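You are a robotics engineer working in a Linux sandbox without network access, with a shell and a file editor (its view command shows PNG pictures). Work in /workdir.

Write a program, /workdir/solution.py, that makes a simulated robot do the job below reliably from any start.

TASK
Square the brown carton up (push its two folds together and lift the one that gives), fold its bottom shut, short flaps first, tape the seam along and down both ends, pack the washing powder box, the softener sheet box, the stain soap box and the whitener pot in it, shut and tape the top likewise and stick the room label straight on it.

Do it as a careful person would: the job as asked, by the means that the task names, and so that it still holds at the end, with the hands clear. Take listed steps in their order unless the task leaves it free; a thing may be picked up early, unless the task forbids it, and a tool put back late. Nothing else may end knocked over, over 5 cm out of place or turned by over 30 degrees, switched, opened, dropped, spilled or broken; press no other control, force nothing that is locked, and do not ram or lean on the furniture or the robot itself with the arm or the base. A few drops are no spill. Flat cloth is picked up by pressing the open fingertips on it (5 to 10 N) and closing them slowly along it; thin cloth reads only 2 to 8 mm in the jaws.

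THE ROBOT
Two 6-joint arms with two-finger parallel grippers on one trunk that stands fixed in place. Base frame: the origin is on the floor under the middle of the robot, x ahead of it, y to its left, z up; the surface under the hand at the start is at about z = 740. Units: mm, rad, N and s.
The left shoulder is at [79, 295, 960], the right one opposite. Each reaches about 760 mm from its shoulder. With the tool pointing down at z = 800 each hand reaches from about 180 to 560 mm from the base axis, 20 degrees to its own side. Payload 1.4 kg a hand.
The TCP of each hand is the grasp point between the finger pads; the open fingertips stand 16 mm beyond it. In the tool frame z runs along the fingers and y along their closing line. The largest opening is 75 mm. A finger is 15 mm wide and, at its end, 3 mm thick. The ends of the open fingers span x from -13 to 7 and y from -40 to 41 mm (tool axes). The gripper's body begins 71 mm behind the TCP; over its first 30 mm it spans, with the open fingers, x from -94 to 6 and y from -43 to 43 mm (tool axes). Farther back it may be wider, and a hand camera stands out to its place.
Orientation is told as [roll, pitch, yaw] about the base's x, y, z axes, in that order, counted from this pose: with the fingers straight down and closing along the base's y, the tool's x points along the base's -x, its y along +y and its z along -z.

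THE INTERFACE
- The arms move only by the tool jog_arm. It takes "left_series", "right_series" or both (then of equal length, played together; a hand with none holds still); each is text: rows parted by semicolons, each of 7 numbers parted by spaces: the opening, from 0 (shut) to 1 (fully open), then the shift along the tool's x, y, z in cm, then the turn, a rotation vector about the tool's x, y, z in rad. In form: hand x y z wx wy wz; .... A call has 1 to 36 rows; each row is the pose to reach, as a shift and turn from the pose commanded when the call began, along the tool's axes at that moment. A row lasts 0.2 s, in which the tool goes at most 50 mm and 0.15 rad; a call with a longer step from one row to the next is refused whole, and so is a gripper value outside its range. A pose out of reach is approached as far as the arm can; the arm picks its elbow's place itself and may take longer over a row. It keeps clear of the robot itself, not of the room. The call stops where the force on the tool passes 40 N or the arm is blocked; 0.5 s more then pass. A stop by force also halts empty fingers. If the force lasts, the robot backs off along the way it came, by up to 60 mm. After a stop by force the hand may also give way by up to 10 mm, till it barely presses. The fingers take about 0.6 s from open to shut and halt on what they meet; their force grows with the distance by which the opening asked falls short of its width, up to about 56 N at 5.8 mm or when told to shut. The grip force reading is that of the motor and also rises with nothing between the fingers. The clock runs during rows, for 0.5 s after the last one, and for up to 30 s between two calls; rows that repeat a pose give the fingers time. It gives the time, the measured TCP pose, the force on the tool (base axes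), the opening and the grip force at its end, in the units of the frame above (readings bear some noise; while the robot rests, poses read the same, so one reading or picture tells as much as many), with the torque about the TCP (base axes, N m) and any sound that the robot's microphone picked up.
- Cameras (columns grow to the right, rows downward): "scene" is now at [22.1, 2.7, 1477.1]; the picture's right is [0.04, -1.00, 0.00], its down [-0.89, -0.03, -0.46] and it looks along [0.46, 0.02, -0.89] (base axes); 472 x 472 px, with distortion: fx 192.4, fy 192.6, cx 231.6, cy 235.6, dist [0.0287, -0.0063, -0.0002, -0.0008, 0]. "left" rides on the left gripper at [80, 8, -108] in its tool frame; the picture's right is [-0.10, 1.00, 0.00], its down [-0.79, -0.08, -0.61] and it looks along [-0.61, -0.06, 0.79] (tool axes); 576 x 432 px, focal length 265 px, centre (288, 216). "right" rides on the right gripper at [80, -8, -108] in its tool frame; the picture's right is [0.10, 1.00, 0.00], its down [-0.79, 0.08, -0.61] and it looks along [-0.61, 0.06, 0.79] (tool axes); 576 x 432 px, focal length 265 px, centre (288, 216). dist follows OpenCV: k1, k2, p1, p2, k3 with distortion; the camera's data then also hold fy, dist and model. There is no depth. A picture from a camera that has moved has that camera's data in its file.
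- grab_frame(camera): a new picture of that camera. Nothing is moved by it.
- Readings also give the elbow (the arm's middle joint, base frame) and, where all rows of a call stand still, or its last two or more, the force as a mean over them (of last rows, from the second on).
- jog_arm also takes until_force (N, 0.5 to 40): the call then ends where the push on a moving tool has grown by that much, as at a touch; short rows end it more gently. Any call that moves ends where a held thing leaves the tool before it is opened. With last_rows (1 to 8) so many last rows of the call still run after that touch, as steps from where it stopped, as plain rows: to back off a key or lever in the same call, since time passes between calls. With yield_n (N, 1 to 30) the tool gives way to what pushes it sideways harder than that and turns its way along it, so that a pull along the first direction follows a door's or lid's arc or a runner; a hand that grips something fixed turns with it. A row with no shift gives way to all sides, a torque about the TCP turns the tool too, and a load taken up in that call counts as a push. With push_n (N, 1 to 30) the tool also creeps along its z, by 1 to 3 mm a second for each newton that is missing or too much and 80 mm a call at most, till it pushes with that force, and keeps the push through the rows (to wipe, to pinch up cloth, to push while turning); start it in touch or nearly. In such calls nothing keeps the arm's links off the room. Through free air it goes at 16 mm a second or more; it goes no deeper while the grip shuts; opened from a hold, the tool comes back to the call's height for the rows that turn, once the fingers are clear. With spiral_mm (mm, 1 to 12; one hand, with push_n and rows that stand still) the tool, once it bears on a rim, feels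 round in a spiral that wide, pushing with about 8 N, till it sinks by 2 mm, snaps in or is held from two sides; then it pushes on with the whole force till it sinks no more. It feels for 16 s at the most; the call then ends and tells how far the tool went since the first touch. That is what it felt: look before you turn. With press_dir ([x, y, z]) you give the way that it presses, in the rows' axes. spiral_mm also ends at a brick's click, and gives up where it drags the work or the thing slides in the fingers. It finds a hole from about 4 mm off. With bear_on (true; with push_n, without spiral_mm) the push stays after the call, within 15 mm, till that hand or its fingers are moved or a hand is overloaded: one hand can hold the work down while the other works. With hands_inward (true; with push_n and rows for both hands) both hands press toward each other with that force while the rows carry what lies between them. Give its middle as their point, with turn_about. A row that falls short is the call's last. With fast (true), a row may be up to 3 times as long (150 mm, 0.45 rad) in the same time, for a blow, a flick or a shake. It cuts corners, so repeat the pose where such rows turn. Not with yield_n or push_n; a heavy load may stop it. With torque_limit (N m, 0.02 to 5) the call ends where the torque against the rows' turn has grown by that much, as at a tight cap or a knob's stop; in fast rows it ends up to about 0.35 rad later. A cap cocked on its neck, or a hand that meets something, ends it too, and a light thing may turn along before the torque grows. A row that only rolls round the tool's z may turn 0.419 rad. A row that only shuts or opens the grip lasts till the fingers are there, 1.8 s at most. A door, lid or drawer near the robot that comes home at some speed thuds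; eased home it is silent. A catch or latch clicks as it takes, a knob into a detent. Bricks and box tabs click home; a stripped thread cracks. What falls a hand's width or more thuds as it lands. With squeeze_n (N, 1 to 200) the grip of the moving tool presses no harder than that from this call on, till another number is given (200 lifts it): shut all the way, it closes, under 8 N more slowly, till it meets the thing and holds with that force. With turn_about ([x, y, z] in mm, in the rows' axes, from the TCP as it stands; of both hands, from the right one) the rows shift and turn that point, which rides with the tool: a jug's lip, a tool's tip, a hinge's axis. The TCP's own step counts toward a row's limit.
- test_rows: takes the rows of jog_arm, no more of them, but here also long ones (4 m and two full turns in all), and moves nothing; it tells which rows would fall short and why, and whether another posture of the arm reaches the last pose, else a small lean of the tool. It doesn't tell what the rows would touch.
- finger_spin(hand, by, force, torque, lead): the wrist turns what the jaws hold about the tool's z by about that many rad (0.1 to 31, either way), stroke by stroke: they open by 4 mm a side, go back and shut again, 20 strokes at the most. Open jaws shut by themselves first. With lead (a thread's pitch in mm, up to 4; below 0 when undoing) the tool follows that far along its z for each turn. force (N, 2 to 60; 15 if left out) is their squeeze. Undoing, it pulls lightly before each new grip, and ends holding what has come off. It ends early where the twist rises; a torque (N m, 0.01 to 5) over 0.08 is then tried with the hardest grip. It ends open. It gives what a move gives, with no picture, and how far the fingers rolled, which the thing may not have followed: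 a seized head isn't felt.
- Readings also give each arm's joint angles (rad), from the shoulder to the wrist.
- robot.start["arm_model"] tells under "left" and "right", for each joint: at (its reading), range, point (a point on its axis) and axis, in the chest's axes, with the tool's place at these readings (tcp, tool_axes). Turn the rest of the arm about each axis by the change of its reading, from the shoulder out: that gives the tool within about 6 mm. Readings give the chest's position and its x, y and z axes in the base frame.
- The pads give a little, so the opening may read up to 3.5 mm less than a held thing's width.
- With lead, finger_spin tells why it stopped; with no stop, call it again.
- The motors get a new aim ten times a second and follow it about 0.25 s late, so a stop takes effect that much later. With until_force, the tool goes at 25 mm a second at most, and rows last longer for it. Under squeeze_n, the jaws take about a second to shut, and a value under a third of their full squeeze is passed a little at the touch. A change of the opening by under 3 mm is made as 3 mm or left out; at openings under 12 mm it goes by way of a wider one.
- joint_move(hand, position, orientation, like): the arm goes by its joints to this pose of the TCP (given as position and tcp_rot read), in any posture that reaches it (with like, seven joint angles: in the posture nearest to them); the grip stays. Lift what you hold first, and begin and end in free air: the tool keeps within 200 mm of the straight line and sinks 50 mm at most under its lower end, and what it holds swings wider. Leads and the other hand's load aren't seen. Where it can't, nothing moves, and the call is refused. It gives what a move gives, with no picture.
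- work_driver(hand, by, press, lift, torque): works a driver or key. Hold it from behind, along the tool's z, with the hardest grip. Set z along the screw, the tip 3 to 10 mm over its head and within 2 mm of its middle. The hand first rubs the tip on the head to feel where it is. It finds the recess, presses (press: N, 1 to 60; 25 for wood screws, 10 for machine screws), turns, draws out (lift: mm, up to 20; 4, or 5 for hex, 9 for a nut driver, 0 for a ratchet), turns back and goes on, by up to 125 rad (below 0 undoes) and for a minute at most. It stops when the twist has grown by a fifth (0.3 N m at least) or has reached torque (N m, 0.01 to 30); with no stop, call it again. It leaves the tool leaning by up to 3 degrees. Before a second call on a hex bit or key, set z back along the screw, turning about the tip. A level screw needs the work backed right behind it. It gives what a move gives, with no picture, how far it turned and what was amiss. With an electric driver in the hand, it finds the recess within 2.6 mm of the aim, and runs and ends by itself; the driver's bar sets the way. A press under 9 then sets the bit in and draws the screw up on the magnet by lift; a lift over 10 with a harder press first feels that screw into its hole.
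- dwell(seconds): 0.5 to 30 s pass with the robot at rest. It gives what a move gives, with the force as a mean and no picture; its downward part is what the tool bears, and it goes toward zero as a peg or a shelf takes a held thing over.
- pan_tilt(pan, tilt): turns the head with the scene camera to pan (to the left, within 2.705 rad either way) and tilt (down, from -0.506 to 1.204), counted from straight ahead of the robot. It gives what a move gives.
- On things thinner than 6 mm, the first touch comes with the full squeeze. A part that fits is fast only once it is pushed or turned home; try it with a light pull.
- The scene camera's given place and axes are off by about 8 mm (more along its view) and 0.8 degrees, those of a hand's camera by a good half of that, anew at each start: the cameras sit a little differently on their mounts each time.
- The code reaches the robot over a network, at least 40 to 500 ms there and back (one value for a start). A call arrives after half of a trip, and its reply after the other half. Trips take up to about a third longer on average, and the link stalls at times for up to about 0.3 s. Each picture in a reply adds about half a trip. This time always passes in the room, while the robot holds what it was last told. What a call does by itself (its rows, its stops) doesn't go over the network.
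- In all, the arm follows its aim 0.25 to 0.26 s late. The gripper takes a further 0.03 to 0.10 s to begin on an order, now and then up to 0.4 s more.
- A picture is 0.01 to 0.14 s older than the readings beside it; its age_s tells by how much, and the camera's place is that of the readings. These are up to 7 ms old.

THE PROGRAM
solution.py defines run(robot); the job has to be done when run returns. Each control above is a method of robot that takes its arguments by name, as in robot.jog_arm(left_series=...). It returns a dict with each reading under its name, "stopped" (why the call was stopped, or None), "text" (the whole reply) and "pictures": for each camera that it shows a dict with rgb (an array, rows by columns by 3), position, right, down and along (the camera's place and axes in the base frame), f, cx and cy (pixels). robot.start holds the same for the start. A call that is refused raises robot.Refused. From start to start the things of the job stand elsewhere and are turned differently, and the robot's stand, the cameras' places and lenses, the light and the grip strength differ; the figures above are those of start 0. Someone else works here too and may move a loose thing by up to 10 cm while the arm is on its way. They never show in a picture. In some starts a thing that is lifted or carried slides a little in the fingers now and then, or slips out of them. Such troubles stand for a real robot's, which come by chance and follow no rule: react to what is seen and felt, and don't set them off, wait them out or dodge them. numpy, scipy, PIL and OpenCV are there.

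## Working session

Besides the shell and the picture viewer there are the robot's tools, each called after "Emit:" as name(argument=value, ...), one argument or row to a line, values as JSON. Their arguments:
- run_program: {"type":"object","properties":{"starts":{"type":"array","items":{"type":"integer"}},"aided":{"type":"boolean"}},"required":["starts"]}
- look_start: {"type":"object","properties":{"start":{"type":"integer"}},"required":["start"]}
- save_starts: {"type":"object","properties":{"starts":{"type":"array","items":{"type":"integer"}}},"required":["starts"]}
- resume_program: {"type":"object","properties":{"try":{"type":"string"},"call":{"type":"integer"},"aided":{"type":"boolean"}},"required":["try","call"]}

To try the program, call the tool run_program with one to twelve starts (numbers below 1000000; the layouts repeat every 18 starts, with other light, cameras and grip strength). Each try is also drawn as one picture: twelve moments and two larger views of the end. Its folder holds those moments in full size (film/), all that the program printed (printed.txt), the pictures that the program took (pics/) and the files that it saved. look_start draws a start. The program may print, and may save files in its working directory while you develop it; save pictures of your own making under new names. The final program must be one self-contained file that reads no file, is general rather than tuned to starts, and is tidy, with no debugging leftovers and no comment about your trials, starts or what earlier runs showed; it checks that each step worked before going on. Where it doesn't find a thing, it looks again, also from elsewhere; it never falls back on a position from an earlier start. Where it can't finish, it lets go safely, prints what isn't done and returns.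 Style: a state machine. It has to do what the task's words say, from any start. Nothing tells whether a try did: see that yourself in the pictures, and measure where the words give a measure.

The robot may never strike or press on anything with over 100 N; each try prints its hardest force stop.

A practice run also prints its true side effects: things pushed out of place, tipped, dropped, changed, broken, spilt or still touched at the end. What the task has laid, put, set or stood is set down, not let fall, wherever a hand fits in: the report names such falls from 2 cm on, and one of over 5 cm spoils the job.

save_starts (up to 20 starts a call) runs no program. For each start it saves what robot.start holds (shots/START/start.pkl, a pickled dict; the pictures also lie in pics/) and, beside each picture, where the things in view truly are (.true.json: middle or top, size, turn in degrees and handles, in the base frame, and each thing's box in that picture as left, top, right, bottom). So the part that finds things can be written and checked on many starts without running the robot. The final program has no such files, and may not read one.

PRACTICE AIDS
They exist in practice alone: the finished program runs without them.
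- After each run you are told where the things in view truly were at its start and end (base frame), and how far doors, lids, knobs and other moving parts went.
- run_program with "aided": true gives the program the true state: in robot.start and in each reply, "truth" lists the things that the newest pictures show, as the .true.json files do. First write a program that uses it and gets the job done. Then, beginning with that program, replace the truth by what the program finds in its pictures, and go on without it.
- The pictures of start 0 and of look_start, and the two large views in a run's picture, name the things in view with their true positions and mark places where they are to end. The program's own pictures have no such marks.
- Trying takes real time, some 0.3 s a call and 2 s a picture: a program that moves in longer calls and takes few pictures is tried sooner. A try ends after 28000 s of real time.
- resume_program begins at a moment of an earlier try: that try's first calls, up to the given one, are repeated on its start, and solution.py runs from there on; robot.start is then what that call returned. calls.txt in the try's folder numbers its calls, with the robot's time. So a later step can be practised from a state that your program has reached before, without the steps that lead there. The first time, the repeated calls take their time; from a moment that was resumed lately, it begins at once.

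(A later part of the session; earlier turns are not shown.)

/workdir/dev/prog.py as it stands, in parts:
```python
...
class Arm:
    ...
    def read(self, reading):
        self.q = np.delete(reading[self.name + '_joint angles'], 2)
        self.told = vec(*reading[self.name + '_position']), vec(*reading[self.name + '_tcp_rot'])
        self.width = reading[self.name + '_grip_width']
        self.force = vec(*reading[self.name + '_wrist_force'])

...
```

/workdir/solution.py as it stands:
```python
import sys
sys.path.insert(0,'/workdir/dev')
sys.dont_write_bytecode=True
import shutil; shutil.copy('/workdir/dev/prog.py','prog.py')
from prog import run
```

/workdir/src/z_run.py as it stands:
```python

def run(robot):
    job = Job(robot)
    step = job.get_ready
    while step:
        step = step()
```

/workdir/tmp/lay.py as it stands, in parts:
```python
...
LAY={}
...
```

```bash
cd /workdir && ls dev tmp | head -150; cat dev/build.py; cat dev/harness.py 2>/dev/null | head -200
```

```text
dev:
__pycache__
build.py
col.py
dry.py
dry2.py
exp.py
fit.py
gun.py
harness.py
lg.py
lib.py
lib0.py
mont.py
prog.py
st.py
stubs.py
vis.py

tmp:
a.png
b.png
c.png
c_12_009_left.png
c_12_011_left.png
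c_12_013_left.png
c_12_015_left.png
c_12_017_left.png
c_12_019_left.png
c_12_022_left.png
c_12_024_left.png
c_12_026_left.png
c_12_028_left.png
c_12_030_left.png
c_12_032_left.png
c_12_035_left.png
c_12_037_left.png
c_12_039_left.png
c_12_041_left.png
c_12_043_left.png
c_12_045_left.png
c_12_049_right.png
c_12_051_right.png
c_12_053_right.png
c_12_055_right.png
c_12_057_right.png
c_12_059_right.png
c_12_062_right.png
c_12_064_right.png
c_12_066_right.png
c_12_068_right.png
c_12_070_right.png
c_12_072_right.png
c_12_075_right.png
c_12_077_right.png
c_12_079_right.png
c_12_081_right.png
c_12_083_right.png
c_12_085_right.png
c_15_009_left.png
c_15_011_left.png
c_15_013_left.png
c_15_015_left.png
c_15_017_left.png
c_15_019_left.png
c_15_022_left.png
c_15_024_left.png
c_15_026_left.png
c_15_028_left.png
c_15_030_left.png
c_15_032_left.png
c_15_035_left.png
c_15_037_left.png
c_15_039_left.png
c_15_041_left.png
c_15_043_left.png
c_15_045_left.png
c_15_049_right.png
c_15_051_right.png
c_15_053_right.png
c_15_055_right.png
c_15_057_right.png
c_15_059_right.png
c_15_062_right.png
c_15_064_right.png
c_15_066_right.png
c_15_068_right.png
c_15_070_right.png
c_15_072_right.png
c_15_075_right.png
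c_15_077_right.png
c_15_079_right.png
c_15_081_right.png
c_15_083_right.png
c_15_085_right.png
c_4_009_left.png
c_4_011_left.png
c_4_013_left.png
c_4_015_left.png
c_4_017_left.png
c_4_019_left.png
c_4_022_left.png
c_4_024_left.png
c_4_026_left.png
c_4_028_left.png
c_4_030_left.png
c_4_032_left.png
c_4_035_left.png
c_4_037_left.png
c_4_039_left.png
c_4_041_left.png
c_4_043_left.png
c_4_045_left.png
c_4_049_right.png
c_4_051_right.png
c_4_053_right.png
c_4_055_right.png
c_4_057_right.png
c_4_059_right.png
c_4_062_right.png
c_4_064_right.png
c_4_066_right.png
c_4_068_right.png
c_4_070_right.png
c_4_072_right.png
c_4_075_right.png
c_4_077_right.png
c_4_079_right.png
c_4_081_right.png
c_4_083_right.png
c_4_085_right.png
cal.pkl
cal1.py
cal2.py
cal3.py
cal4.py
cal5.py
cal6.py
colr.py
f2.py
flip.py
fr.py
kin.py
lay.py
m.jpg
m.png
m2.png
ob.py
pe.py
pre.py
"""build.py [final | STOP_AT] [exp]: writes solution.py"""
import sys,glob
src=''.join(open(f).read() for f in sorted(glob.glob('/workdir/src/[a-y]_*.py')))
args=sys.argv[1:]; exp=open('/workdir/dev/exp.py').read() if 'exp' in args else ''
arg=([a for a in args if a!='exp']+[''])[0]
if arg=='final': out=src+open('/workdir/src/z_run.py').read()
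else:
    open('/workdir/dev/prog.py','w').write(src+open('/workdir/dev/harness.py').read().replace('@STOP@',arg)+exp)
    out="import sys\nsys.path.insert(0,'/workdir/dev')\nsys.dont_write_bytecode=True\nimport shutil; shutil.copy('/workdir/dev/prog.py','prog.py')\nfrom prog import run\n"
open('/workdir/solution.py','w').write(out)

# ================================================================ practice harness
import glob, os, pickle, sys, time, traceback
np.set_printoptions(precision=1, suppress=True, linewidth=220)
DRY = bool(os.environ.get('DRY'))
STOP_AT = os.environ.get('STOP_AT') or '@STOP@'
LOG = None
def log(*a):
    print(*a, file=LOG, flush=True)
class Dev:
    n = 0; truth = []; pics = 0; job = None; clock = 0; reply = None; step = ''; data = []
def T(name):
    for t in Dev.truth:
        if t['name'] in (name, 'brown carton ' + name): return t
def carton_text():
    o = []; head = ''
    for t in Dev.truth:
        n = t['name']
        if n.startswith('brown carton ') and 'now' in t:
            k = ''.join(w[0] if w != 'bottom' else 'B' for w in n.split()[2:]); v = t['now']
            if k == 'bw': k, v = 'lw', 180 - v
            if k == 'rw': k = 'lw'
            if abs(v) > 2.5 and not any(x.startswith(k + '=') for x in o): o.append('%s=%d' % (k, v))
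    f, b, l, r = T('brown carton'), T('back wall'), T('left wall'), T('right wall')
    if f and b: head = 'mid(%d,%d,%d)' % tuple((vec(*f['centre']) + vec(*b['centre'])) / 2)
    elif l and r: head = 'mid(%d,%d,%d)' % tuple((vec(*l['centre']) + vec(*r['centre'])) / 2)
    else: head = ' '.join('%s(%d,%d,%d)' % (k, *t['centre']) for k, t in zip('FBLR', (f, b, l, r)) if t)
    if f: head += ' y%d t%d' % (f['yaw'], f['tilt'])
    return head + ' ' + ' '.join(sorted(o))
def caller():
    for f in traceback.extract_stack()[::-1]:
        if f.name in vars(Job) and not f.name.startswith('_'): return '%s:%d' % (f.name[:9], f.lineno)
_call = Rig.call
def call(self, control, **a):
    r = _call(self, control, **a); Dev.n += 1
    if 'truth' in r: Dev.truth = r['truth']
    if 'left_position' in r: Dev.reply = {k: v for k, v in r.items() if k not in ('pictures', 'truth')}; Dev.clock = r.get('clock', 0)
    extra = [l[:140] for l in r['text'].split('\n') if not l.startswith(('stops so far', 'clock', 'left_', 'right_', 'left joints', 'right joints', 'chest', 'head'))]
    if control == 'jog_arm' and not DRY: Dev.pending = True
    Dev.last = control, [h for h in self.arms if h + '_series' in a], extra
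    if control != 'jog_arm' and control != 'grab_frame' and not DRY: log(Dev.n, caller(), control, a.get('camera', ''), carton_text() if control == 'dwell' else '')
    elif extra and not DRY: log('  #', Dev.n, extra)
    return r
Rig.call = call
_play = Rig.play
def play(self, steps):
    if DRY: dry_check(self, steps)
    try: _play(self, steps)
    finally:
        if not DRY:
            for h in steps[0]:
                a = self.arms[h]; Dev.data.append((Dev.n, caller(), h, joints_for(a.side, *a.sent)[0], a.q.copy(), a.way.copy(), a.friction.copy(), a.aim.load.copy(), a.weight, a.force.copy(), len(steps)))
        if not DRY and not caller().startswith(('calibrate', 'park', 'stand_bac')):
            o = []
            for h in steps[0]:
                arm = self.arms[h]; n, a = arm.now(), arm.aim
                o.append('%s%s e%s r%.0f w%.0f F%.0f' % (h[0], np.round(n.at(TIP)).astype(int).tolist(), np.round(n.at(TIP) - a.at(TIP)).astype(int).tolist(), np.degrees(norm(to_rotvec(n.R @ a.R.T))), arm.width, norm(arm.force)))
            log(Dev.n, caller(), *[x.replace(', ', ',') for x in o], carton_text())
Rig.play = play
def dry_check(rig, steps):
    job = Dev.job; o = []
    for h in steps[0]:
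        arm = rig.arms[h]; m = [joints_for(arm.side, s[h].p, s[h].R)[1] for s in steps]; r = [min((b.distance(B[:, :3]) - B[:, 3]).min() for b in rig.fixed) for B in (arm.balls(s[h]) for s in steps)]
        if min(m) < .06: i = int(np.argmin(m)); o.append('%s ik %.2f@%d/%d %s' % (h[0], min(m), i, len(m), np.round(joints_for(arm.side, steps[i][h].p, steps[i][h].R)[0], 2).tolist()))
        if min(r) < 10: o.append('%s room %d' % (h[0], min(r)))
        if job.carton and os.environ.get('BOX'):
            r = [min((b.distance(B[:, :3]) - B[:, 3]).min() for b in job.carton.panels()[6:]) for B in (arm.balls(s[h]) for s in steps)]
            if min(r) < 10: o.append('%s box %d' % (h[0], min(r)))
    cur = {h: a.aim for h, a in rig.arms.items()}
    aa = min(ball_gap(*(rig.arms[h].balls({**cur, **s}[h]) for h in cur)) for s in steps[::2] + steps[-1:])
    if aa < 55: o.append('arms %d' % aa)
    if o: print('   ', caller(), '; '.join(o))
_plan = Rig.plan
def plan(self, goals, blocks):
    r = _plan(self, goals, blocks)
    if r[0] < 0: (print if DRY else log)('    plan', caller(), list(goals), 'spare %.0f' % r[0])
    return r
Rig.plan = plan
_fit = fit_outlines
def fit_outlines(scene, guess, *a, **k):
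    if DRY: return Fit(np.array(guess, float), 100, 100)
    f = _fit(scene, guess, *a, **k); Dev.pics += 1; ims = []
    for view, faces, _ in scene(f.x)[:3]:
        im = cv2.resize(view.rgb[..., ::-1].astype(np.uint8), None, fx=2, fy=2, interpolation=cv2.INTER_CUBIC); P = view.project(np.vstack(faces)) * 2 + .5
        for q in faces: cv2.polylines(im, [np.int32((view.project(q) * 2 + .5) * 8)], True, (0, 255, 0), 1, cv2.LINE_AA, 3)
        c = np.clip((P.min(0) + P.max(0)) / 2, 0, im.shape[1::-1]); r = int(np.clip(np.ptp(P, axis=0).max() / 2 + 40, 110, 500))
        ims.append(cv2.resize(cv2.getRectSubPix(im, (2 * r, 2 * r), tuple(map(float, c))), (400, 400), interpolation=cv2.INTER_AREA))
    cv2.imwrite('fit_%03d_%02d_%s.jpg' % (Dev.n, Dev.pics, caller().split(':')[0]), np.hstack(ims))
    log('   fit', caller(), f.x[:33], f.matched, '/', f.expected, carton_text()); return f
_see = Job.see_carton
def see_carton(self, *a, **k):
    c, f = _see(self, *a, **k)
    if not DRY: log('   seen', c.centre, 'yaw %.1f corner %.1f' % (heading(c.R[:, 1]) - 90, c.corner), np.round(c.upper).tolist())
    return c, f
Job.see_carton = see_carton
def signature(r): return np.r_[r['clock'], r['left_joint angles'], r['right_joint angles']]
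def run(robot):
    global LOG
    LOG = open('log.txt', 'w'); job = Dev.job = Job(robot); name = 'get_ready'; Dev.truth = robot.start.get('truth', [])
    if robot.start.get('clock', 0) > 1:
        sig = signature(robot.start); found = []
        for f in glob.glob('/workdir/runs/*/ck_*.sig'):
            s = np.loadtxt(f); found.append((abs(s - sig)[1:].max() + abs(s - sig)[0] / 100, -os.path.getmtime(f), f))
        d, _, f = min(found); print('resume', f[14:], round(d, 3))
        name, Dev.n, state, rig = pickle.load(open(f[:-4] + '.pkl', 'rb')); rig['robot'] = robot
        job.rig.__dict__.update(rig); job.__dict__.update(state); [a.read(robot.start) for a in job.rig.arms.values()]; job.left, job.right = job.rig.left, job.rig.right
    step = getattr(job, name); t0 = time.time(); marks = []
    while step and step.__name__ != STOP_AT:
        log('==', Dev.n, step.__name__, 'clock %.0f' % Dev.clock); marks.append('%s@%d' % (step.__name__, Dev.n))
        try: step = job.advance(step) if hasattr(job, 'advance') else step()
        except Trouble as t: print('TROUBLE', Dev.n, step.__name__, t, carton_text()); log('TROUBLE', t); break
        if step and Dev.reply and not DRY:
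            f = 'ck_%03d_%s' % (Dev.n, step.__name__); np.savetxt(f + '.sig', signature(Dev.reply))
            pickle.dump((step.__name__, Dev.n, {k: v for k, v in vars(job).items() if k not in ('rig', 'left', 'right')}, {k: v for k, v in vars(job.rig).items() if k != 'robot'}), open(f + '.pkl', 'wb'))
    if not DRY: pickle.dump(Dev.data, open('data.pkl', 'wb'))
    print(' '.join(marks), 'end@%d' % Dev.n, 'clock %.0f real %.0f' % (Dev.clock, time.time() - t0), carton_text())
```

```bash
cd /workdir && cat dev/dry2.py; cat dev/stubs.py; cat dev/lg.py; cat tmp/pre.py; cat tmp/lay.py
```

```text
"""dry2.py start [first step]: geometric dry run; the arms do as told and things are where they are expected"""
import os,sys,pickle,json,glob; os.environ['DRY']='1'; sys.dont_write_bytecode=True; sys.path.insert(0,'/workdir/dev')
import prog; from prog import *
n=sys.argv[1] if len(sys.argv)>1 else '0'
class Fake:
    class Refused(Exception): pass
    def __init__(s): s.start=pickle.load(open(f'/workdir/shots/{n}/start.pkl','rb')); s.t=0
    def __getattr__(s,c):
        def f(**k):
            s.t+=k.get('seconds',.65)+.2*max(k.get(h+'_series','').count(';')+1 for h in ('left','right')); Dev.clock=s.t
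            return dict(text='clock',stopped=None,pictures=s.start['pictures'])
        return f
_p=Rig.play
def play(s,steps):
    _p(s,steps)
    for a in s.arms.values(): a.q=joints_for(a.side,a.aim.p,a.aim.R)[0]-a.offset+PLAY*a.way; a.width=a.aim.gap or 2.6
Rig.play=play
rb=Fake(); TR={t['name']:t for f in glob.glob(f'/workdir/shots/{n}/pics/*true.json') for t in json.load(open(f))['things']}
def find_flat(s,v):
    if s.spot is not None: return vec(400,-60,0)
    c=TR.get('brown carton',dict(centre=[470,-60,0],yaw=-90)); a=c['yaw']+90; return np.r_[(vec(*c['centre'])-75*rz(a)[:,1])[:2],a]
Job.find_flat=find_flat; Job.map_table=lambda s,v:setattr(s.rig,'fixed',[PLATFORM,MAST,Block(vec(550,-60,740)+ry(40)@vec(40,0,160),ry(40),vec(40,270,170))])
prog.fingertips=lambda v:np.zeros((2,2)); prog.best_overlap=lambda s,c:min(c,key=norm)
if os.path.exists('/workdir/dev/stubs.py'): exec(open('/workdir/dev/stubs.py').read())
os.chdir('/tmp'); run(rb)
"""lg.py RUN STEP [n lines] [skip]: compact log"""
import sys,re,glob
f=glob.glob('/workdir/runs/*%s/log.txt'%sys.argv[1])[-1]; L=open(f).read().split('\n')
i=[k for k,l in enumerate(L) if l.startswith('==') and sys.argv[2] in l]; i=i[0] if i else 0
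n=int(sys.argv[3]) if len(sys.argv)>3 else 40; i+=int(sys.argv[4]) if len(sys.argv)>4 else 0
for l in L[i:i+n]:
    if "['taken']" in l: continue
    print(re.sub(r' r\d+ ',' ',re.sub(r'^(\d+) \w+:\d+',r'\1',l)).replace('mid','')[:230])
import os,sys; os.environ['DRY']='1'; sys.dont_write_bytecode=True; sys.path.insert(0,'/workdir/dev')
from prog import *
import pickle
st=pickle.load(open('/workdir/shots/0/start.pkl','rb'))
class R_: start=st
job=Job(R_()); r=job.right; l=job.left; rig=job.rig
BOARD=Block(vec(550,-60,740)+ry(40)@vec(40,0,160),ry(40),vec(40,270,170))
def ik(arm,a): return joints_for(arm.side,a.p,a.R)[1]
def clr(arm,a,blocks):
    B=arm.balls(a); return min((b.distance(B[:,:3])-B[:,3]).min() for b in blocks)
import json,glob
LAY={}
for n in range(18):
    LAY[n]={t['name']:t for f in glob.glob(f'/workdir/shots/{n}/pics/*true.json') for t in json.load(open(f))['things']}
```

```bash
cd /workdir && cat dev/gun.py; echo ------; cat dev/st.py; echo -----; ls runs | tail -50
```

```text
from st import *
ROLL=V(141.5,-50.5,0); 
def grip(gam,ug=-85,flip=1,deep=8):
    """tool pose in gun frame"""
    g=np.radians(gam); z=V(np.sin(g),0,-np.cos(g)); x=flip*V(-np.cos(g),0,-np.sin(g))
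    return V(ug,-17,0)+deep*z,frame(z,x)
def gunR(psi,beta):
    b=np.radians(beta); u=V(np.cos(b),0,-np.sin(b)); v=V(np.sin(b),0,np.cos(b))
    return rz(psi)@np.column_stack([u,v,np.cross(u,v)])
def hand(roller,Rg,G): return roller+Rg@(G[0]-ROLL),Rg@G[1]
def tpath(H):
    return [(150,H-40,85),(122,H-50,85),(122,H+5,85),(90,H+12,75),(30,H+12,70),(-40,H+12,50),(-110,H+12,35),(-122,H-30,35),(-122,H-75,35),(-122,H-75,60)]
if __name__=='__main__':
  for cx in (360,420):
    for flip in (1,-1):
      print('cx',cx,'flip',flip,' psi 15..-75')
      for gam in (-30,-15,0,15,30,45):
        G=grip(gam,flip=flip); o=[]
        for psi in range(15,-76,-15):
            o.append('/'.join('%5.2f'%margin('right',[hand(V(cx,-20,z)+rz(psi)@V(s,0,0),gunR(psi,be),G) for s,z,be in tpath(H)]) for H in (911,836)))
        print('%4d'%gam,'  '.join(o))
def gunpose(b,dry=None):
    if DRY and dry: return V(*dry[:2],769),dry[2]
    t=b.T('red tape gun'); print('   gun',t['centre'],t['yaw'],t['tilt']); return V(*t['centre']),t['yaw']
def swing(b,c,yaw,by):
    P0=c+rz(yaw)@V(50,0,0); sg=np.sign(by)
    def w(a,gap,z,**k):
        p=P0+rz(yaw+a)@V(-135,-17+sg*(22+gap),0); p[2]=z
        return dict(k,right=(*tip(p,ori(0,0,60 if sg>0 else -80)),.02))
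    b.path([w(0,20,930),w(0,20,762)],hold=1)
    b.path([w(a,0,762,n=2) for a in np.linspace(0,by,7)],hold=2)
    b.path([w(by,25,762,n=2),w(by,25,900)])
GUNPTS=np.array([(u,v,w) for w in (-29,29) for u,v in [(35.5+54*np.cos(a),8.5+54*np.sin(a)) for a in np.arange(12)*np.pi/6]+[(141.5+12*np.cos(a),-50.5+12*np.sin(a)) for a in np.arange(8)*np.pi/4]+[(130,-25)]]+[(u,v,w) for u in (-153,-93,-33) for v in (-29,-5) for w in (-19,19)])
def gunof(pose,G):
    Rg=pose[1]@G[1].T; return pose[0]-Rg@G[0],Rg
def gunpts(pose,G):
    c,Rg=gunof(pose,G); return c+GUNPTS@Rg.T
def gload(P,G,f=(0,0,0),W=5.8,dq=0):
    """command that holds the gun at hand pose P while its roller pushes with f"""
    q=ik('right',*P[:2])[0]; com=G[1].T@(V(20,0,0)-G[0]); ro=G[1].T@(ROLL-G[0])
    d=(jac('right',q,com).T@V(0,0,W,0,0,0)+jac('right',q,ro).T@np.r_[f,0,0,0])/KJ
    A,R=fk('right',q+d+dq); return A[-1],R
def roller(P,G):
    c,Rg=gunof(P,G); u=Rg[:,0]
    return c+Rg@ROLL,np.degrees(np.arctan2(-u[2],Rg[2,1]))
def truegun(b,G):
    """gun centre and axes from the truth"""
    c0,R0_=gunof(b.pose('right'),G); t=b.T('red tape gun')
    if DRY or not t or 'handles' not in t: return c0,R0_
    from scipy.optimize import least_squares
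    c=V(*t['centre']); h=V(*t['handles'][0])
    def f(w):
        R=Rot.from_rotvec(w).as_matrix()@R0_
        return np.r_[c+R@V(-93,-17.5,0)-h,2*(np.degrees(np.arccos(R[2,2]))-t['tilt']),w*3]
    return c,Rot.from_rotvec(least_squares(f,np.zeros(3)).x).as_matrix()@R0_
def trueG(b,G):
    """grip transform that makes the readings agree with the truth now"""
    c,R=truegun(b,G); p,Rh=b.pose('right'); return R.T@(p-c),R.T@Rh
class GS:
    """servo of the gun's roller in the box frame"""
    def __init__(s,b,c,psi,G,top=52,true=True,skew=0):
        s.b,s.c,s.psi,s.G0,s.top,s.true,s.skew=b,c,psi,G,top,true,skew; s.G=s.Gc=trueG(b,G) if true else G
        s.off=V(0,0,0)
    def cmd(s,x,y,z,be,f):
        P=hand(s.c+rz(s.psi)@(V(x,y,s.top+z)+s.off),gunR(s.psi+s.skew,be),s.Gc)
        return gload(P,s.Gc,rz(s.psi)@f,W=4)
    def at(s,x,y,z,be,fx,fz):
        for i in range(3): s.off=s.off+rz(-s.psi)@(roller(s.b.cmd['right'],s.Gc)[0]-roller(s.cmd(x,y,z,be,V(fx,0,fz)),s.Gc)[0])
    def now(s):
        p,be=roller(s.b.pose('right'),s.G); return rz(-s.psi)@(p-s.c)-V(0,0,s.top),be
    def go(s,wps,n=2,gain=.6,rep=0,tol=3,say=True,look=None):
        b=s.b
        for k,(x,y,z,be,*f) in enumerate(list(wps)+[wps[-1]]*rep):
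            f=V(f[0],0,f[1]) if f else V(0,0,0)
            b.path([dict(right=s.cmd(x,y,z,be,f),n=n)],hold=1)
            if s.true: s.G=trueG(b,s.G0)
            p,bb=s.now(); e=V(x,y,z)-p
            if f.any(): e-=unit(f)*(e@unit(f))
            if not DRY: s.off=np.clip(s.off+gain*e,-40,40)
            if say and not DRY: print(b.n,(x,y,z,be),p,round(bb),b.F('right'),end=''); b.carton()
            if look and look(k): b.pic('left'); b.pic('right')
            if k>=len(wps)-1 and np.linalg.norm(e)<tol: break
------
from lib import *
def flat_pose(b):
    t=b.T('brown carton'); Y=rz(t['yaw']+90); c=V(*t['centre']); c[2]=740
    return c-75*Y[:,1],t['yaw']+90
def drag(b,goal):
    c,a=flat_pose(b); G=0.02
    def w(c,a,z,f=0,**k):
        o=dict(k)
        for h,s in SIDE.items():
            p=tip(c+rz(a)@V(0,s*120,z),ori(0,-10,a-s*10)); o[h]=(*(load(h,p,[0,0,-f]) if f else p),G)
        return o
    b.path([w(c,a,120),w(c,a,25),w(c,a,6,n=3),w(c,a,6,6,n=2)],hold=2); b.show()
    b.path([w(goal,0,6,6,step=15)],hold=2); b.carton()
    c,a=flat_pose(b); goal=goal+(goal-c)
    b.path([w(goal,-a,6,6,step=15)],hold=2); b.carton()
    c,a=flat_pose(b)
    b.path([w(c,a,6,n=2),w(c,a,60,n=4)]); b.carton()
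def square(b,yB,top=116,wait=4):
    c,a=flat_pose(b); Y=rz(a); offL=V(0,20,16); gL=.53
    P=lambda y,z: c+Y@V(0,y,z)
    RL=Y@ori(-25); RR=Y@ori(5); ey=Y[:,1]; ez=V(0,0,1)
    b.path([dict(left=(*tip(P(205,70),RL,offL),gL),right=(*tip(P(-200,70),RR),.02)),dict(left=tip(P(203,25),RL,offL),right=tip(P(-198,25),RR)),dict(left=tip(P(203,-4),RL,offL),right=tip(P(-196,-6),RR),n=3)],hold=2); b.show()
    for f,z in ((3,0),(8,0),(14,0),(14,10),(14,20),(18,30),(22,40),(22,60)):
        b.move(left=load('left',tip(P(182-z*z/440,z-1),RL,offL),-f*ey+ez*(f*z/370+(1 if z else -1)),offL),right=load('right',tip(P(-192,0),RR),f*ey-5*ez),n=2,hold=1)
    b.show(); b.carton()
    off=V(0,20,14)
    def step(th,f,yC=-196,zC=0,al=5,n=3):
        k=np.clip((th-18)/72,0,1); t=np.radians(th)
        A=P(yC+153+220*np.cos(t),2+220*np.sin(t)); C=P(yC,zC); d=unit(C-A)
        RL=Y@ry(-25*k)@ori(-25-10*min(1,2*k)); RR=Y@ry(-10*k)@ori(al)
        return dict(left=load('left',tip(A,RL,off),f*d,off),right=load('right',tip(C,RR),-f*(d@ey)*ey-2*(zC<1)*ez),n=n)
    for s in ((20,12),(25,7),(35,5),(45,4),(55,3),(60,1,-196,10,10)):
        b.path([step(*s)],hold=1); b.carton()
    yC=yB-150-c[1]
    b.path([step(68,1,(yC-196)/2,15,25),step(78,1,yC,15,35),step(90,1,yC,15,45)],hold=1); b.carton()
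    b.path([step(t,1,yC,15,58,n=1) for t in range(90,top-5,4)],hold=2); b.carton('top'); b.show()
    for i in range(wait): b.dwell(30)
    b.path([step(t,0,yC,15,58,n=1) for t in range(top-8,89,-3)],hold=1); b.carton()
    p,R=b.cmd['left']; b.path([dict(left=(p+(0,50,15),R),n=10),dict(left=(p+(0,130,20),R),n=8)]); b.carton()
    p,R=b.cmd['right']; b.path([dict(right=(p+(0,-50,40),R)),dict(right=(p+(0,-80,150),R))]); b.carton()
def tube(b):
    """centre and axes (x: bottom to top, y: towards the front wall)"""
    f=V(*b.T('brown carton')['centre']); k=b.T('back wall'); 
    return (f+V(*k['centre']))/2,f-V(*k['centre']),V(*k['axis'])
def tipover(b,c,yaw,goal,z1,p0=-50,f=8,ang=90,g=.8,lift=55):
    Y=rz(yaw)
    b.path([both(c+V(0,0,90),Y@ry(p0+10),half=130,g=g),both(c,Y@ry(p0),half=110,g=g)],hold=1)
    b.path([both(c,Y@ry(p0),half=78,n=4,g=g),both(c,Y@ry(p0),f,n=3,g=g)],hold=2); b.show(); b.carton()
    hi=V(*goal,max(c[2],z1)+lift)
    b.path([both(hi,ry(p0),f,n=5,g=g)],hold=1); b.carton()
    b.path([both(hi+V(0,0,(z1-max(c[2],z1))*max(0,t-45)/45),ry(p0+t),f,g=g) for t in range(5,ang+1,5)],hold=1); b.show(); b.carton()
    b.path([both(V(*goal,z1-5),ry(p0+ang),f,n=6,g=g)],hold=2); b.show(); b.carton()
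    b.path([both(V(*goal,z1),ry(p0+ang),0,n=3,g=g),both(V(*goal,z1+10),ry(p0+ang),0,half=120,n=3,g=g),both(V(*goal,z1+80),ry(0),0,half=150,g=g)],hold=1); b.carton()
def clearp(h,q):
    P,R=fk(h,q); o=[]
    for a,b_,r in ((P[1],P[2],32),(P[2],P[3],35),(P[3],P[3]+R[:,2]*90,40)):
        for t in np.linspace(0,1,6):
            p=a+(b_-a)*t; o.append(np.hypot(max(p[0]-155,0),max(p[2]-890,0))-r)
    return min(o)
def margin(h,poses):
    m=9
    for p in poses:
        q,g=ik(h,*p[:2]); m=min(m,g,clearp(h,q)/100)
    return m
def tipover(b,c,yaw,goal,z1,f=8,ang=90,g=.8,lift=55,kap=35):
    Y=rz(yaw); I=np.eye(3); top=max(c[2],z1)+lift; G=V(*goal,0); Z=V(0,0,1)
    A=[(c+90*Z,Y,10,130,0,1),(c,Y,0,110,0,1)]
    B=[(c,Y,0,78,0,4),(c,Y,0,78,f,3)]
    C=[((c+G)/2*(1,1,0)+Z*top,rz(yaw/2),0,78,f,5)]+[(G+Z*(top+(z1+lift-top)*max(0,t-45)/45),I,t,78,f,1) for t in range(5,ang+1,5)]
    D=[(G+Z*(z1-5),I,ang,78,f,6)]
    E=[(G+Z*z1,I,ang,78,0,3),(G+Z*(z1+10),I,ang,120,0,3),(G+Z*(z1+80),I,ang-30,150,0,1)]
    def pose(h,w,p0):
        R=w[1]@ry(p0+w[2]); p=clamp(h,w[0],R,kap,w[3])
        return (*(load(h,p,R@V(0,-SIDE[h]*w[4],0)) if w[4] else p),g)
    P0={}
    for h in SIDE:
        sc={p0:margin(h,[pose(h,w,p0) for w in A+B+C[::3]+D+E]) for p0 in range(-70,-19,5)}; P0[h]=max(sc,key=sc.get); print(h,P0[h],round(sc[P0[h]],2))
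    for part in (A,B,C,D,E):
        b.path([dict(n=w[5],**{h:pose(h,w,P0[h]) for h in SIDE}) for w in part],hold=2); b.carton()
        if part is B or part is D: b.show()
def standup(b,c,yaw,th,goal,f=8,g=1,kap=30,up=40,lift=55):
    """tall tube with centre c, corner angle th -> standing bottom up"""
    Z=V(0,0,1); G=V(*goal,0); z1=863
    def pose(h,w,p0):
        c,yw,t,th,out,f=w[:6]; s=SIDE[h]; Rb=rz(yw)@ry(t); L=rx(th-90)
        R=Rb@L@ry(p0)
        at=c+Rb@(V(0,s*75,0)+L@V(0,s*(3+out),up))
        p=clamp(h,at,R,kap,0)
        return (*(load(h,p,Rb@V(0,-s*f,0)) if f else p),g)
    A=[(c+70*Z,yaw,10,th,50,0,1),(c,yaw,0,th,30,0,1)]
    B=[(c,yaw,0,th,0,0,4),(c,yaw,0,th,0,f,3)]
    B2=[(c*(1,1,0)+Z*853,yaw,0,90,0,f,3)]
    C=[((c+G)/2*(1,1,0)+Z*(z1+lift),yaw/2,0,90,0,f,5)]+[(G+Z*(z1+lift),0,t,90,0,f,1) for t in range(5,91,5)]
    D=[(G+Z*(z1-5),0,90,90,0,f,6)]
    E=[(G+Z*z1,0,90,90,0,0,3),(G+Z*(z1+10),0,90,90,40,0,3),(G+Z*(z1+80),0,60,90,70,0,1)]
    P0={}
    for h in SIDE:
        sc={p0:min(.15,margin(h,[pose(h,w,p0) for w in A+B+C[::3]+D+E])) for p0 in range(-90,-19,5)}; P0[h]=max(sc,key=sc.get); print(h,P0[h],round(sc[P0[h]],2))
    for part in (A,B[:1],B[1:],B2,C[:1],C[1:10],C[10:],D,E):
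        b.path([dict(n=w[6],**{h:pose(h,w,P0[h]) for h in SIDE}) for w in part],hold=2); b.carton()
        if part is B2 or part is D: b.show()
def cpose(h,c,t=0,out=0,f=0,p0=-70,up=40,kap=30,g=1,yaw=0,sh=0):
    """clamp pose; c tube centre, t pitch of the tube (0 lying, 90 standing), sh shear"""
    s=SIDE[h]; Rb=rz(yaw)@ry(t); d=rx(sh)@V(0,s,0)
    p=clamp(h,c+Rb@(75*d+V(0,s*(3+out),up)),Rb@ry(p0),kap,0)
    return (*(load(h,p,-f*Rb@d) if f else p),g)
def cl(c,n=1,**k): return dict(n=n,**{h:cpose(h,V(*c),**k) for h in SIDE})
def cw(c,psi=0,p=0,out=0,f=0,half=78,kap=30,g=1,**k):
    w=dict(k)
    for h,s in SIDE.items():
        P=clamp(h,V(*c),rz(psi)@ry(p),kap,half+out)
        w[h]=(*(load(h,P,rz(psi)@V(0,-s*f,0)) if f else P),g)
    return w
def box(b,dry=None):
    """centre of the walls and yaw of the seam, from the truth"""
    if DRY and dry: return V(*dry[:3]),dry[3]
    if not (b.T('brown carton') and b.T('back wall')):
        if dry: print('no truth'); return V(*dry[:3]),dry[3]
    f=V(*b.T('brown carton')['centre']); k=V(*b.T('back wall')['centre']); d=f-k
    if d[1]<0: d=-d
    return (f+k)/2,np.degrees(np.arctan2(d[1],d[0]))-90
def arc(c,psi,n,d,al,rho=50,gap=8,lat=0):
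    """point on the outer face of the flap with outward normal n (carton axes), turned in by al"""
    n=V(*n,0); a=np.radians(al); ez=V(0,0,1)
    return c+rz(psi)@(n*d+48*ez+rho*(ez*np.cos(a)-n*np.sin(a))+gap*(n*np.cos(a)+ez*np.sin(a))+lat*np.cross(ez,n))
def c3(c,psi=0,p=0,out=0,f=0,half=78,kap=30,**k):
    w=cw(c,psi,p,out,f,half,kap,1,**k); w['right']=(*w['right'][:2],.02); return w
def turn(b,c,psi,goal,z1,lift,f=9,kap=42,p0=-62):
    Z=V(0,0,1); G=V(*goal,0); top=c[2]+lift
    def w(c,psi=0,t=0,out=0,f=0,**k): return c3(c,psi,p0+t,out,f,kap=kap,**k)
    b.path([w(c+90*Z,psi,20,70),w(c,psi,0,30)],hold=1); b.obs=()
    b.path([w(c,psi,0,0,n=3),w(c,psi,0,0,f,n=3)],hold=2); b.show(); b.carton()
    b.path([w(G+top*Z,0,0,0,f,n=6)],hold=1); b.carton()
    for T in ((8,16,24,32,40,48),(56,64,72,80,90)): b.path([w(G+top*Z,0,t,0,f,n=2) for t in T],hold=1); b.carton()
    b.show()
    b.path([w(G+(z1-8)*Z,0,90,0,f,step=12)],hold=2); b.show(); b.carton()
    b.path([w(G+z1*Z,0,90,0,0,n=4),w(G+(z1+10)*Z,0,90,40,n=3),w(G+(z1+80)*Z,0,60,70)],hold=1); b.carton()
-----
050_start0
051_start0
052_start0
053_start0
054_start0
055_start0
056_start0
057_start0
058_start0
059_start0
060_start0
061_start0
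062_start0
063_start0
064_start0
065_start0
066_start0
067_start0
068_start0
069_start0
070_start0
071_start0
072_start0
073_start0
074_start12
074_start15
074_start4
075_start0
075_start12
075_start8
076_start0
076_start12
076_start8
077_start12
078_start0
079_start0
079_start12
079_start4
080_start0
080_start4
080_start8
081_start0
081_start4
081_start8
082_start0
083_start4
084_start0
084_start4
084_start6
084_start9
```

```bash
cd /workdir && python - <<'E'
exec(open('tmp/lay.py').read())
import numpy as np
print(json.dumps(LAY[0],indent=None)[:4500])
for n in range(18):
    L=LAY[n]
    s=''
    for k in L:
        if 'carton' in k: continue
        t=L[k]
        if 'centre' in t: s+=' %s(%d,%d,y%s)'%(''.join(w[:3] for w in k.split()[:2]),*t['centre'][:2],t.get('yaw'))
    print(n,s)
E
```

```text
{"brown carton": {"name": "brown carton", "centre": [308.0, -19.0, 742.0], "size": [220.0, 96.0, 4.0], "yaw": -90.0, "tilt": 0, "foot_top_z": [740.0, 743.0], "box": [148, 27, 182, 119]}, "washing powder box": {"name": "washing powder box", "centre": [401.0, 391.0, 760.0], "size": [100.0, 52.0, 32.0], "yaw": 145.0, "tilt": 0, "foot_top_z": [744.0, 776.0], "box": [366, 89, 459, 179]}, "brown carton inside": {"name": "brown carton inside", "top": [266.0, -19.0, 818.0], "size": [208.0, 138.0], "yaw": -90.0}, "softener sheet box": {"name": "softener sheet box", "centre": [352.0, 321.0, 757.0], "size": [95.0, 50.0, 26.0], "yaw": 145.0, "tilt": 0, "foot_top_z": [744.0, 770.0], "box": [320, 51, 406, 147]}, "stain soap box": {"name": "stain soap box", "centre": [335.0, 222.0, 757.0], "size": [46.0, 72.0, 26.0], "yaw": 145.0, "tilt": 0, "foot_top_z": [744.0, 770.0], "box": [242, 57, 314, 129]}, "whitener pot": {"name": "whitener pot", "centre": [264.0, 271.0, 764.0], "size": [51.0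, 51.0, 40.0], "yaw": 145.0, "tilt": 0, "foot_top_z": [744.0, 784.0], "box": [296, 0, 350, 52]}, "room label": {"name": "room label", "centre": [550.0, -365.0, 815.0], "size": [76.0, 114.0, 0.0], "yaw": -108.0, "tilt": 0, "foot_top_z": [814.0, 816.0]}, "brown carton left bottom flap": {"name": "brown carton left bottom flap", "centre": [226.0, 17.0, 748.0], "handles": [[196.0, -7.0, 749.0]], "moves": "turns", "axis": [-0.01, -1.0, 0.03], "pivot": [264.0, 16.0, 748.0], "now": 0.0, "shut_open": [90.0, 0.0], "box": [0, 0, 149, 45]}, "brown carton left wall": {"name": "brown carton left wall", "centre": [308.0, 16.0, 748.0], "moves": "turns", "axis": [-1.0, 0.01, 0.0], "pivot": [308.0, -59.0, 749.0], "now": 2.0, "shut_open": [90.0, 0.0], "box": [13, 32, 180, 127]}, "brown carton front bottom flap": {"name": "brown carton front bottom flap", "centre": [222.0, -18.0, 742.0], "handles": [[192.0, 17.0, 742.0]], "moves": "turns", "axis": [0.01, 1.0, 0.0], "pivot": [260.0, -19.0, 742.0], "now": 0.0, "shut_open": [90.0, 0.0], "box": [0, 0, 149, 41]}, "brown carton left top flap": {"name": "brown carton left top flap", "centre": [391.0, 16.0, 748.0], "handles": [[421.0, 16.0, 748.0]], "moves": "turns", "axis": [0.01, 1.0, -0.03], "pivot": [353.0, 16.0, 748.0], "now": 0.0, "shut_open": [90.0, 0.0], "box": [65, 116, 194, 177]}, "brown carton front top flap": {"name": "brown carton front top flap", "centre": [395.0, -19.0, 742.0], "handles": [[424.0, -20.0, 742.0]], "moves": "turns", "axis": [-0.01, -1.0, 0.0], "pivot": [356.0, -19.0, 742.0], "now": 0.0, "shut_open": [90.0, 0.0], "box": [65, 119, 195, 176]}, "brown carton back bottom flap": {"name": "brown carton back bottom flap", "centre": [221.0, -168.0, 751.0], "handles": [[191.0, -204.0, 751.0]], "moves": "turns", "axis": [-0.01,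 -1.0, 0.0], "pivot": [259.0, -169.0, 751.0], "now": 0.0, "shut_open": [90.0, 0.0], "box": [0, 28, 7, 42]}, "brown carton back wall": {"name": "brown carton back wall", "centre": [307.0, -169.0, 751.0], "moves": "turns", "axis": [-1.0, 0.01, 0.0], "pivot": [307.0, -279.0, 749.0], "now": 178.0, "shut_open": [90.0, 0.0], "box": [0, 40, 66, 134]}, "goods tray": {"name": "goods tray", "centre": [350.0, 319.0, 746.0], "size": [190.0, 270.0, 12.0], "yaw": 145.0, "tilt": 0, "foot_top_z": [740.0, 752.0], "box": [229, 0, 487, 195]}, "brown carton back top flap": {"name": "brown carton back top flap", "centre": [394.0, -169.0, 751.0], "handles": [[423.0, -169.0, 751.0]], "moves": "turns", "axis": [0.01, 1.0, 0.0], "pivot": [355.0, -169.0, 751.0], "now": 0.0, "shut_open": [90.0, 0.0], "box": [0, 130, 95, 186]}}
0  waspow(401,391,y145.0) sofshe(352,321,y145.0) stasoa(335,222,y145.0) whipot(264,271,y145.0) roolab(550,-365,y-108.0) gootra(350,319,y145.0)
1  waspow(496,240,y-41.0) sofshe(551,305,y-41.0) stasoa(577,402,y-41.0) whipot(643,346,y-41.0) roolab(680,-435,y-94.0) gootra(553,307,y-41.0) redtap(457,-474,y4.0)
2  waspow(423,281,y121.0) sofshe(350,237,y121.0) stasoa(294,154,y121.0) whipot(250,227,y121.0) roolab(631,-426,y-95.0) gootra(347,236,y121.0)
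3  waspow(410,239,y102.0) sofshe(327,221,y102.0) stasoa(247,159,y102.0) whipot(229,243,y102.0) roolab(620,-360,y-88.0) gootra(324,220,y102.0)
4  waspow(328,229,y9.0) sofshe(315,313,y9.0) stasoa(259,397,y9.0) whipot(344,410,y9.0) roolab(580,-457,y-79.0) gootra(315,316,y9.0)
5  waspow(526,293,y-87.0) sofshe(611,298,y-87.0) stasoa(699,347,y-87.0) whipot(704,261,y-87.0) roolab(691,-411,y-71.0)
6  waspow(561,439,y159.0) sofshe(530,360,y159.0) stasoa(537,259,y159.0) whipot(457,290,y159.0) roolab(658,-393,y-113.0) redtap(399,-333,y8.0)
7  waspow(344,316,y-125.0) sofshe(413,267,y-125.0) stasoa(512,249,y-125.0) whipot(463,179,y-125.0) roolab(641,-505,y-79.0) gootra(416,265,y-125.0)
8  waspow(421,340,y116.0) sofshe(344,303,y116.0) stasoa(281,224,y116.0) whipot(244,301,y116.0) roolab(549,-405,y-91.0) gootra(341,301,y116.0)
9  waspow(227,293,y-71.0) sofshe(307,320,y-71.0) stasoa(379,390,y-71.0) whipot(407,309,y-71.0) roolab(519,-370,y-90.0) gootra(310,321,y-71.0)
10  waspow(458,327,y-125.0) sofshe(528,278,y-125.0) stasoa(627,260,y-125.0) whipot(577,190,y-125.0) roolab(722,-501,y-92.0) gootra(530,276,y-125.0)
11  waspow(493,278,y6.0) sofshe(485,363,y6.0) stasoa(433,449,y6.0) whipot(518,457,y6.0) roolab(632,-403,y-91.0) gootra(484,366,y6.0)
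12  waspow(558,283,y77.0) sofshe(475,302,y77.0) stasoa(377,280,y77.0) whipot(396,364,y77.0) roolab(576,-403,y-82.0) redtap(341,-372,y-3.0)
13  waspow(384,212,y-20.0) sofshe(413,292,y-20.0) stasoa(404,392,y-20.0) whipot(485,363,y-20.0) roolab(628,-446,y-79.0) gootra(414,295,y-20.0)
14  waspow(547,277,y100.0) sofshe(463,263,y100.0) stasoa(381,204,y100.0) whipot(366,289,y100.0) roolab(619,-370,y-90.0) gootra(460,262,y100.0)
15  waspow(415,300,y-87.0) sofshe(500,305,y-87.0) stasoa(588,353,y-87.0) whipot(593,267,y-87.0) roolab(624,-381,y-94.0) gootra(503,305,y-87.0)
16  waspow(554,195,y40.0) sofshe(499,261,y40.0) stasoa(408,303,y40.0) whipot(474,358,y40.0) roolab(721,-442,y-113.0) gootra(497,263,y40.0)
17  waspow(553,327,y108.0) sofshe(472,300,y108.0) stasoa(399,230,y108.0) whipot(372,312,y108.0) roolab(691,-385,y-106.0) gootra(469,299,y108.0)
```

```bash
cd /workdir && for r in 067 069 072 073; do echo "#### $r"; cat runs/${r}_start0/solution.py | head -60; done; ls runs/084_start4
```

```text
#### 067
import sys; sys.path.insert(0,'/workdir/dev')
from col import *
from gun import *
def run(robot):
    b=Bot(robot,res=(59,187)); Z=V(0,0,1)
    p,R=b.cmd['left']; b.path([dict(left=(p+V(0,20,70),R)),dict(left=(p+V(-30,150,110),R,.8))])
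    G=grip(15,ug=-50,flip=-1)
    c,psi=V(422,-37,863),-5; b.obs=panels(c,rz(psi),(90,90,52,52))
    def H(x,y,z,be): return gload(hand(c+rz(psi)@V(x,y,52+z),gunR(psi,be),G),G,W=4)
    for k in range(1):
        gc,yaw=V(357,-579,769),66; P=(gc+rz(yaw)@G[0],rz(yaw)@G[1])
        b.jm('right',P[0]+90*Z,P[1])
        b.pic('right')
        if b.T('red tape gun') and not DRY: gc,yaw=gunpose(b); P=(gc+rz(yaw)@G[0],rz(yaw)@G[1])
        b.path([dict(right=(None,None,1),n=3),dict(right=(*P,1),step=25)],hold=1); b.settle(right=P)
        b.path([dict(right=(None,None,0))],hold=3); b.show(hands=['right']); b.gun=G
        b.path([dict(right=(P[0]+V(0,60,110),P[1]),step=20)],hold=2)
        if b.last['right_grip_width']>10 or DRY:
            b.path(jline('right',b.cmd['right'],H(130,-40,70,70),lift=30),hold=2); b.show(hands=['right'])
        if b.last['right_grip_width']>10 or DRY: break
        b.pic('scene'); return
    def L(z,w,f=0): return dict(left=(*tip(c+rz(psi)@V(-70,0,52+z),aim(psi,62,0)),w/75,V(0,0,-f)))
    b.path([{'left':(*tip(c+rz(psi)@V(-70,130,140),aim(psi,55,0)),.8)},{'left':L(70,60)['left'][:3]}]); b.carton(); b.obs=()
    say=lambda E:(print(*E,end=''),b.carton())
    b.servo([L(45,60),L(30,56,4),L(15,44,9),L(0,38,15)],rep=1,say=say); b.show(); b.pic('right'); b.pic('scene')
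    print(b.T('red tape gun')); c1,R1=truegun(b,G); print(c1+R1@ROLL,roller(b.pose('right'),G))
#### 069
import sys; sys.path.insert(0,'/workdir/dev')
from col import *
from gun import *
def run(robot):
    b=Bot(robot,res=(68,226)); Z=V(0,0,1)
    G=grip(15,ug=-50,flip=-1); b.gun=G
    c,psi=V(400,-39,863),-4
    p,R=b.pose('left'); b.path([dict(left=(p,R),n=4),dict(left=(p+V(-10,0,30),R),n=4)]); b.carton()
    P=view('left',c+V(-120,270,120),c+V(-110,0,40))
    b.path([dict(left=(p+V(-20,140,40),R))]); b.carton(); b.obs=panels(c,rz(psi),(90,90,90,90))
    b.path(jline('left',b.cmd['left'],P)); b.pic('left'); b.pic('right'); b.obs=()
    g=GS(b,c,psi,G)
    g.go([(15,0,12,68,0,-6),(0,0,12,62,0,-6),(-25,0,12,55,0,-6),(-50,0,12,50,0,-6),(-75,0,12,45,0,-6),(-100,0,12,45,0,-6),(-112,0,12,45,0,-5),(-122,0,8,45,2,-3),(-126,0,-3,45,3,0),(-126,0,-18,45,3,0),(-126,0,-33,45,3,0),(-126,0,-48,45,3,0),(-126,0,-60,45,3,0)],look=lambda k:k in(4,8,10,12))
    b.pic('scene')
#### 072
import sys; sys.path.insert(0,'/workdir/dev')
from col import *
from gun import *
def run(robot):
    b=Bot(robot,res=(69,240)); Z=V(0,0,1)
    G=grip(15,ug=-50,flip=-1); b.gun=G
    c,psi=V(395,-37,863),-3
    def L(z,f=0): return dict(left=(*tip(c+rz(psi)@V(70,0,52+z),aim(-75,50,0)),.02,V(0,0,-f)))
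    b.obs=panels(c,rz(psi),(90,90,90,90)); b.path(jline('left',b.cmd['left'],L(60)['left'][:3])); b.obs=()
    b.servo([L(15),L(0,15)]); b.show()
    b.pic('right'); g=GS(b,c,psi,G); g.at(-112,0,12,45,0,-5); print(g.off)
    g.go([(-105,0,12,38,0,-9),(-114,0,12,35,0,-9),(-120,0,10,35,1,-6),(-126,0,-10,35,6,0),(-126,0,-15,35,11,0),(-126,0,-30,35,11,0),(-126,0,-45,35,11,0),(-126,0,-60,35,11,0),(-126,0,-35,35,11,0),(-126,0,-10,35,11,0),(-140,0,-10,40),(-140,0,40,55),(-80,0,40,70)])
    b.pic('scene'); b.pic('left')
    b.path([{'left':L(60)['left'][:3]},{'left':(L(60)['left'][0]+V(0,200,30),None)}])
    g.skew=-8
    g.go([(-40,0,40,85),(-10,0,40,100),(0,0,25,100),(0,0,12,100,0,-7),(-25,0,12,100,0,-7),(-50,0,12,100,0,-7),(-50,0,12,112,0,-7),(-25,0,12,112,0,-7),(-50,0,12,112,0,-7),(-75,0,12,112,0,-7),(-75,0,12,124,0,-7),(-50,0,12,124,0,-7),(-75,0,12,124,0,-7),(-100,0,12,124,0,-7),(-100,0,12,135,0,-7),(-100,0,50,125)],n=3)
    b.pic('scene')
#### 073
import sys; sys.path.insert(0,'/workdir/dev')
from col import *
from gun import *
def run(robot):
    b=Bot(robot,res=(72,277)); Z=V(0,0,1)
    G=grip(15,ug=-50,flip=-1); b.gun=G
    c,psi=V(423,-33,863),-2; b.obs=panels(c,rz(psi),(90,90,90,90))
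    gc,yaw=V(330,-480,769),55; P=(gc+rz(yaw)@G[0],rz(yaw)@G[1])
    b.path([dict(right=gload(hand(c+V(-40,-20,120),gunR(-10,75),G),G,W=4))])
    b.path(jline('right',b.cmd['right'],gload((P[0]+V(0,40,110),P[1]),G,W=4),lift=30),hold=1)
    b.path([dict(right=gload((P[0]+30*Z,P[1]),G,W=4)),dict(right=P,step=8)],hold=2); b.show(hands=['right']); b.gun=None
    b.path([dict(right=(None,None,1),n=4),dict(right=(P[0]+120*Z,P[1]))]); b.pic('scene')
    W=c3(c+90*Z,psi,-42,70,kap=42)
    for h in SIDE: b.path(jline(h,b.cmd[h],W[h]))
    turn(b,V(423,-33,860),psi,(400,-10),853.7,55); b.pic('scene')
    b.obs=panels(V(397,-10,854),ry(90),(90,90,90,90))
    turn(b,V(400,-10,853.7),0,(400,-10),795,25); b.pic('scene')
calls.txt
ck_005_calibrate.pkl
ck_005_calibrate.sig
ck_040_place_flat.pkl
ck_040_place_flat.sig
ck_049_open_carton.pkl
ck_049_open_carton.sig
ck_073_stand_up.pkl
ck_073_stand_up.sig
ck_080_square_up.pkl
ck_080_square_up.sig
ck_090_fold_short_flaps.pkl
ck_090_fold_short_flaps.sig
ck_128_fold_long_flaps.pkl
ck_128_fold_long_flaps.sig
data.pkl
film
film.png
fit_005_01_find_flat.jpg
fit_040_02_find_flat.jpg
fit_040_03_calibrate.jpg
fit_049_04_find_flat.jpg
fit_074_05_see_carto.jpg
fit_081_06_see_carto.jpg
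fit_090_07_see_carto.jpg
fit_128_08_see_carto.jpg
fit_142_09_see_carto.jpg
log.txt
pics
printed.txt
prog.py
solution.py
```

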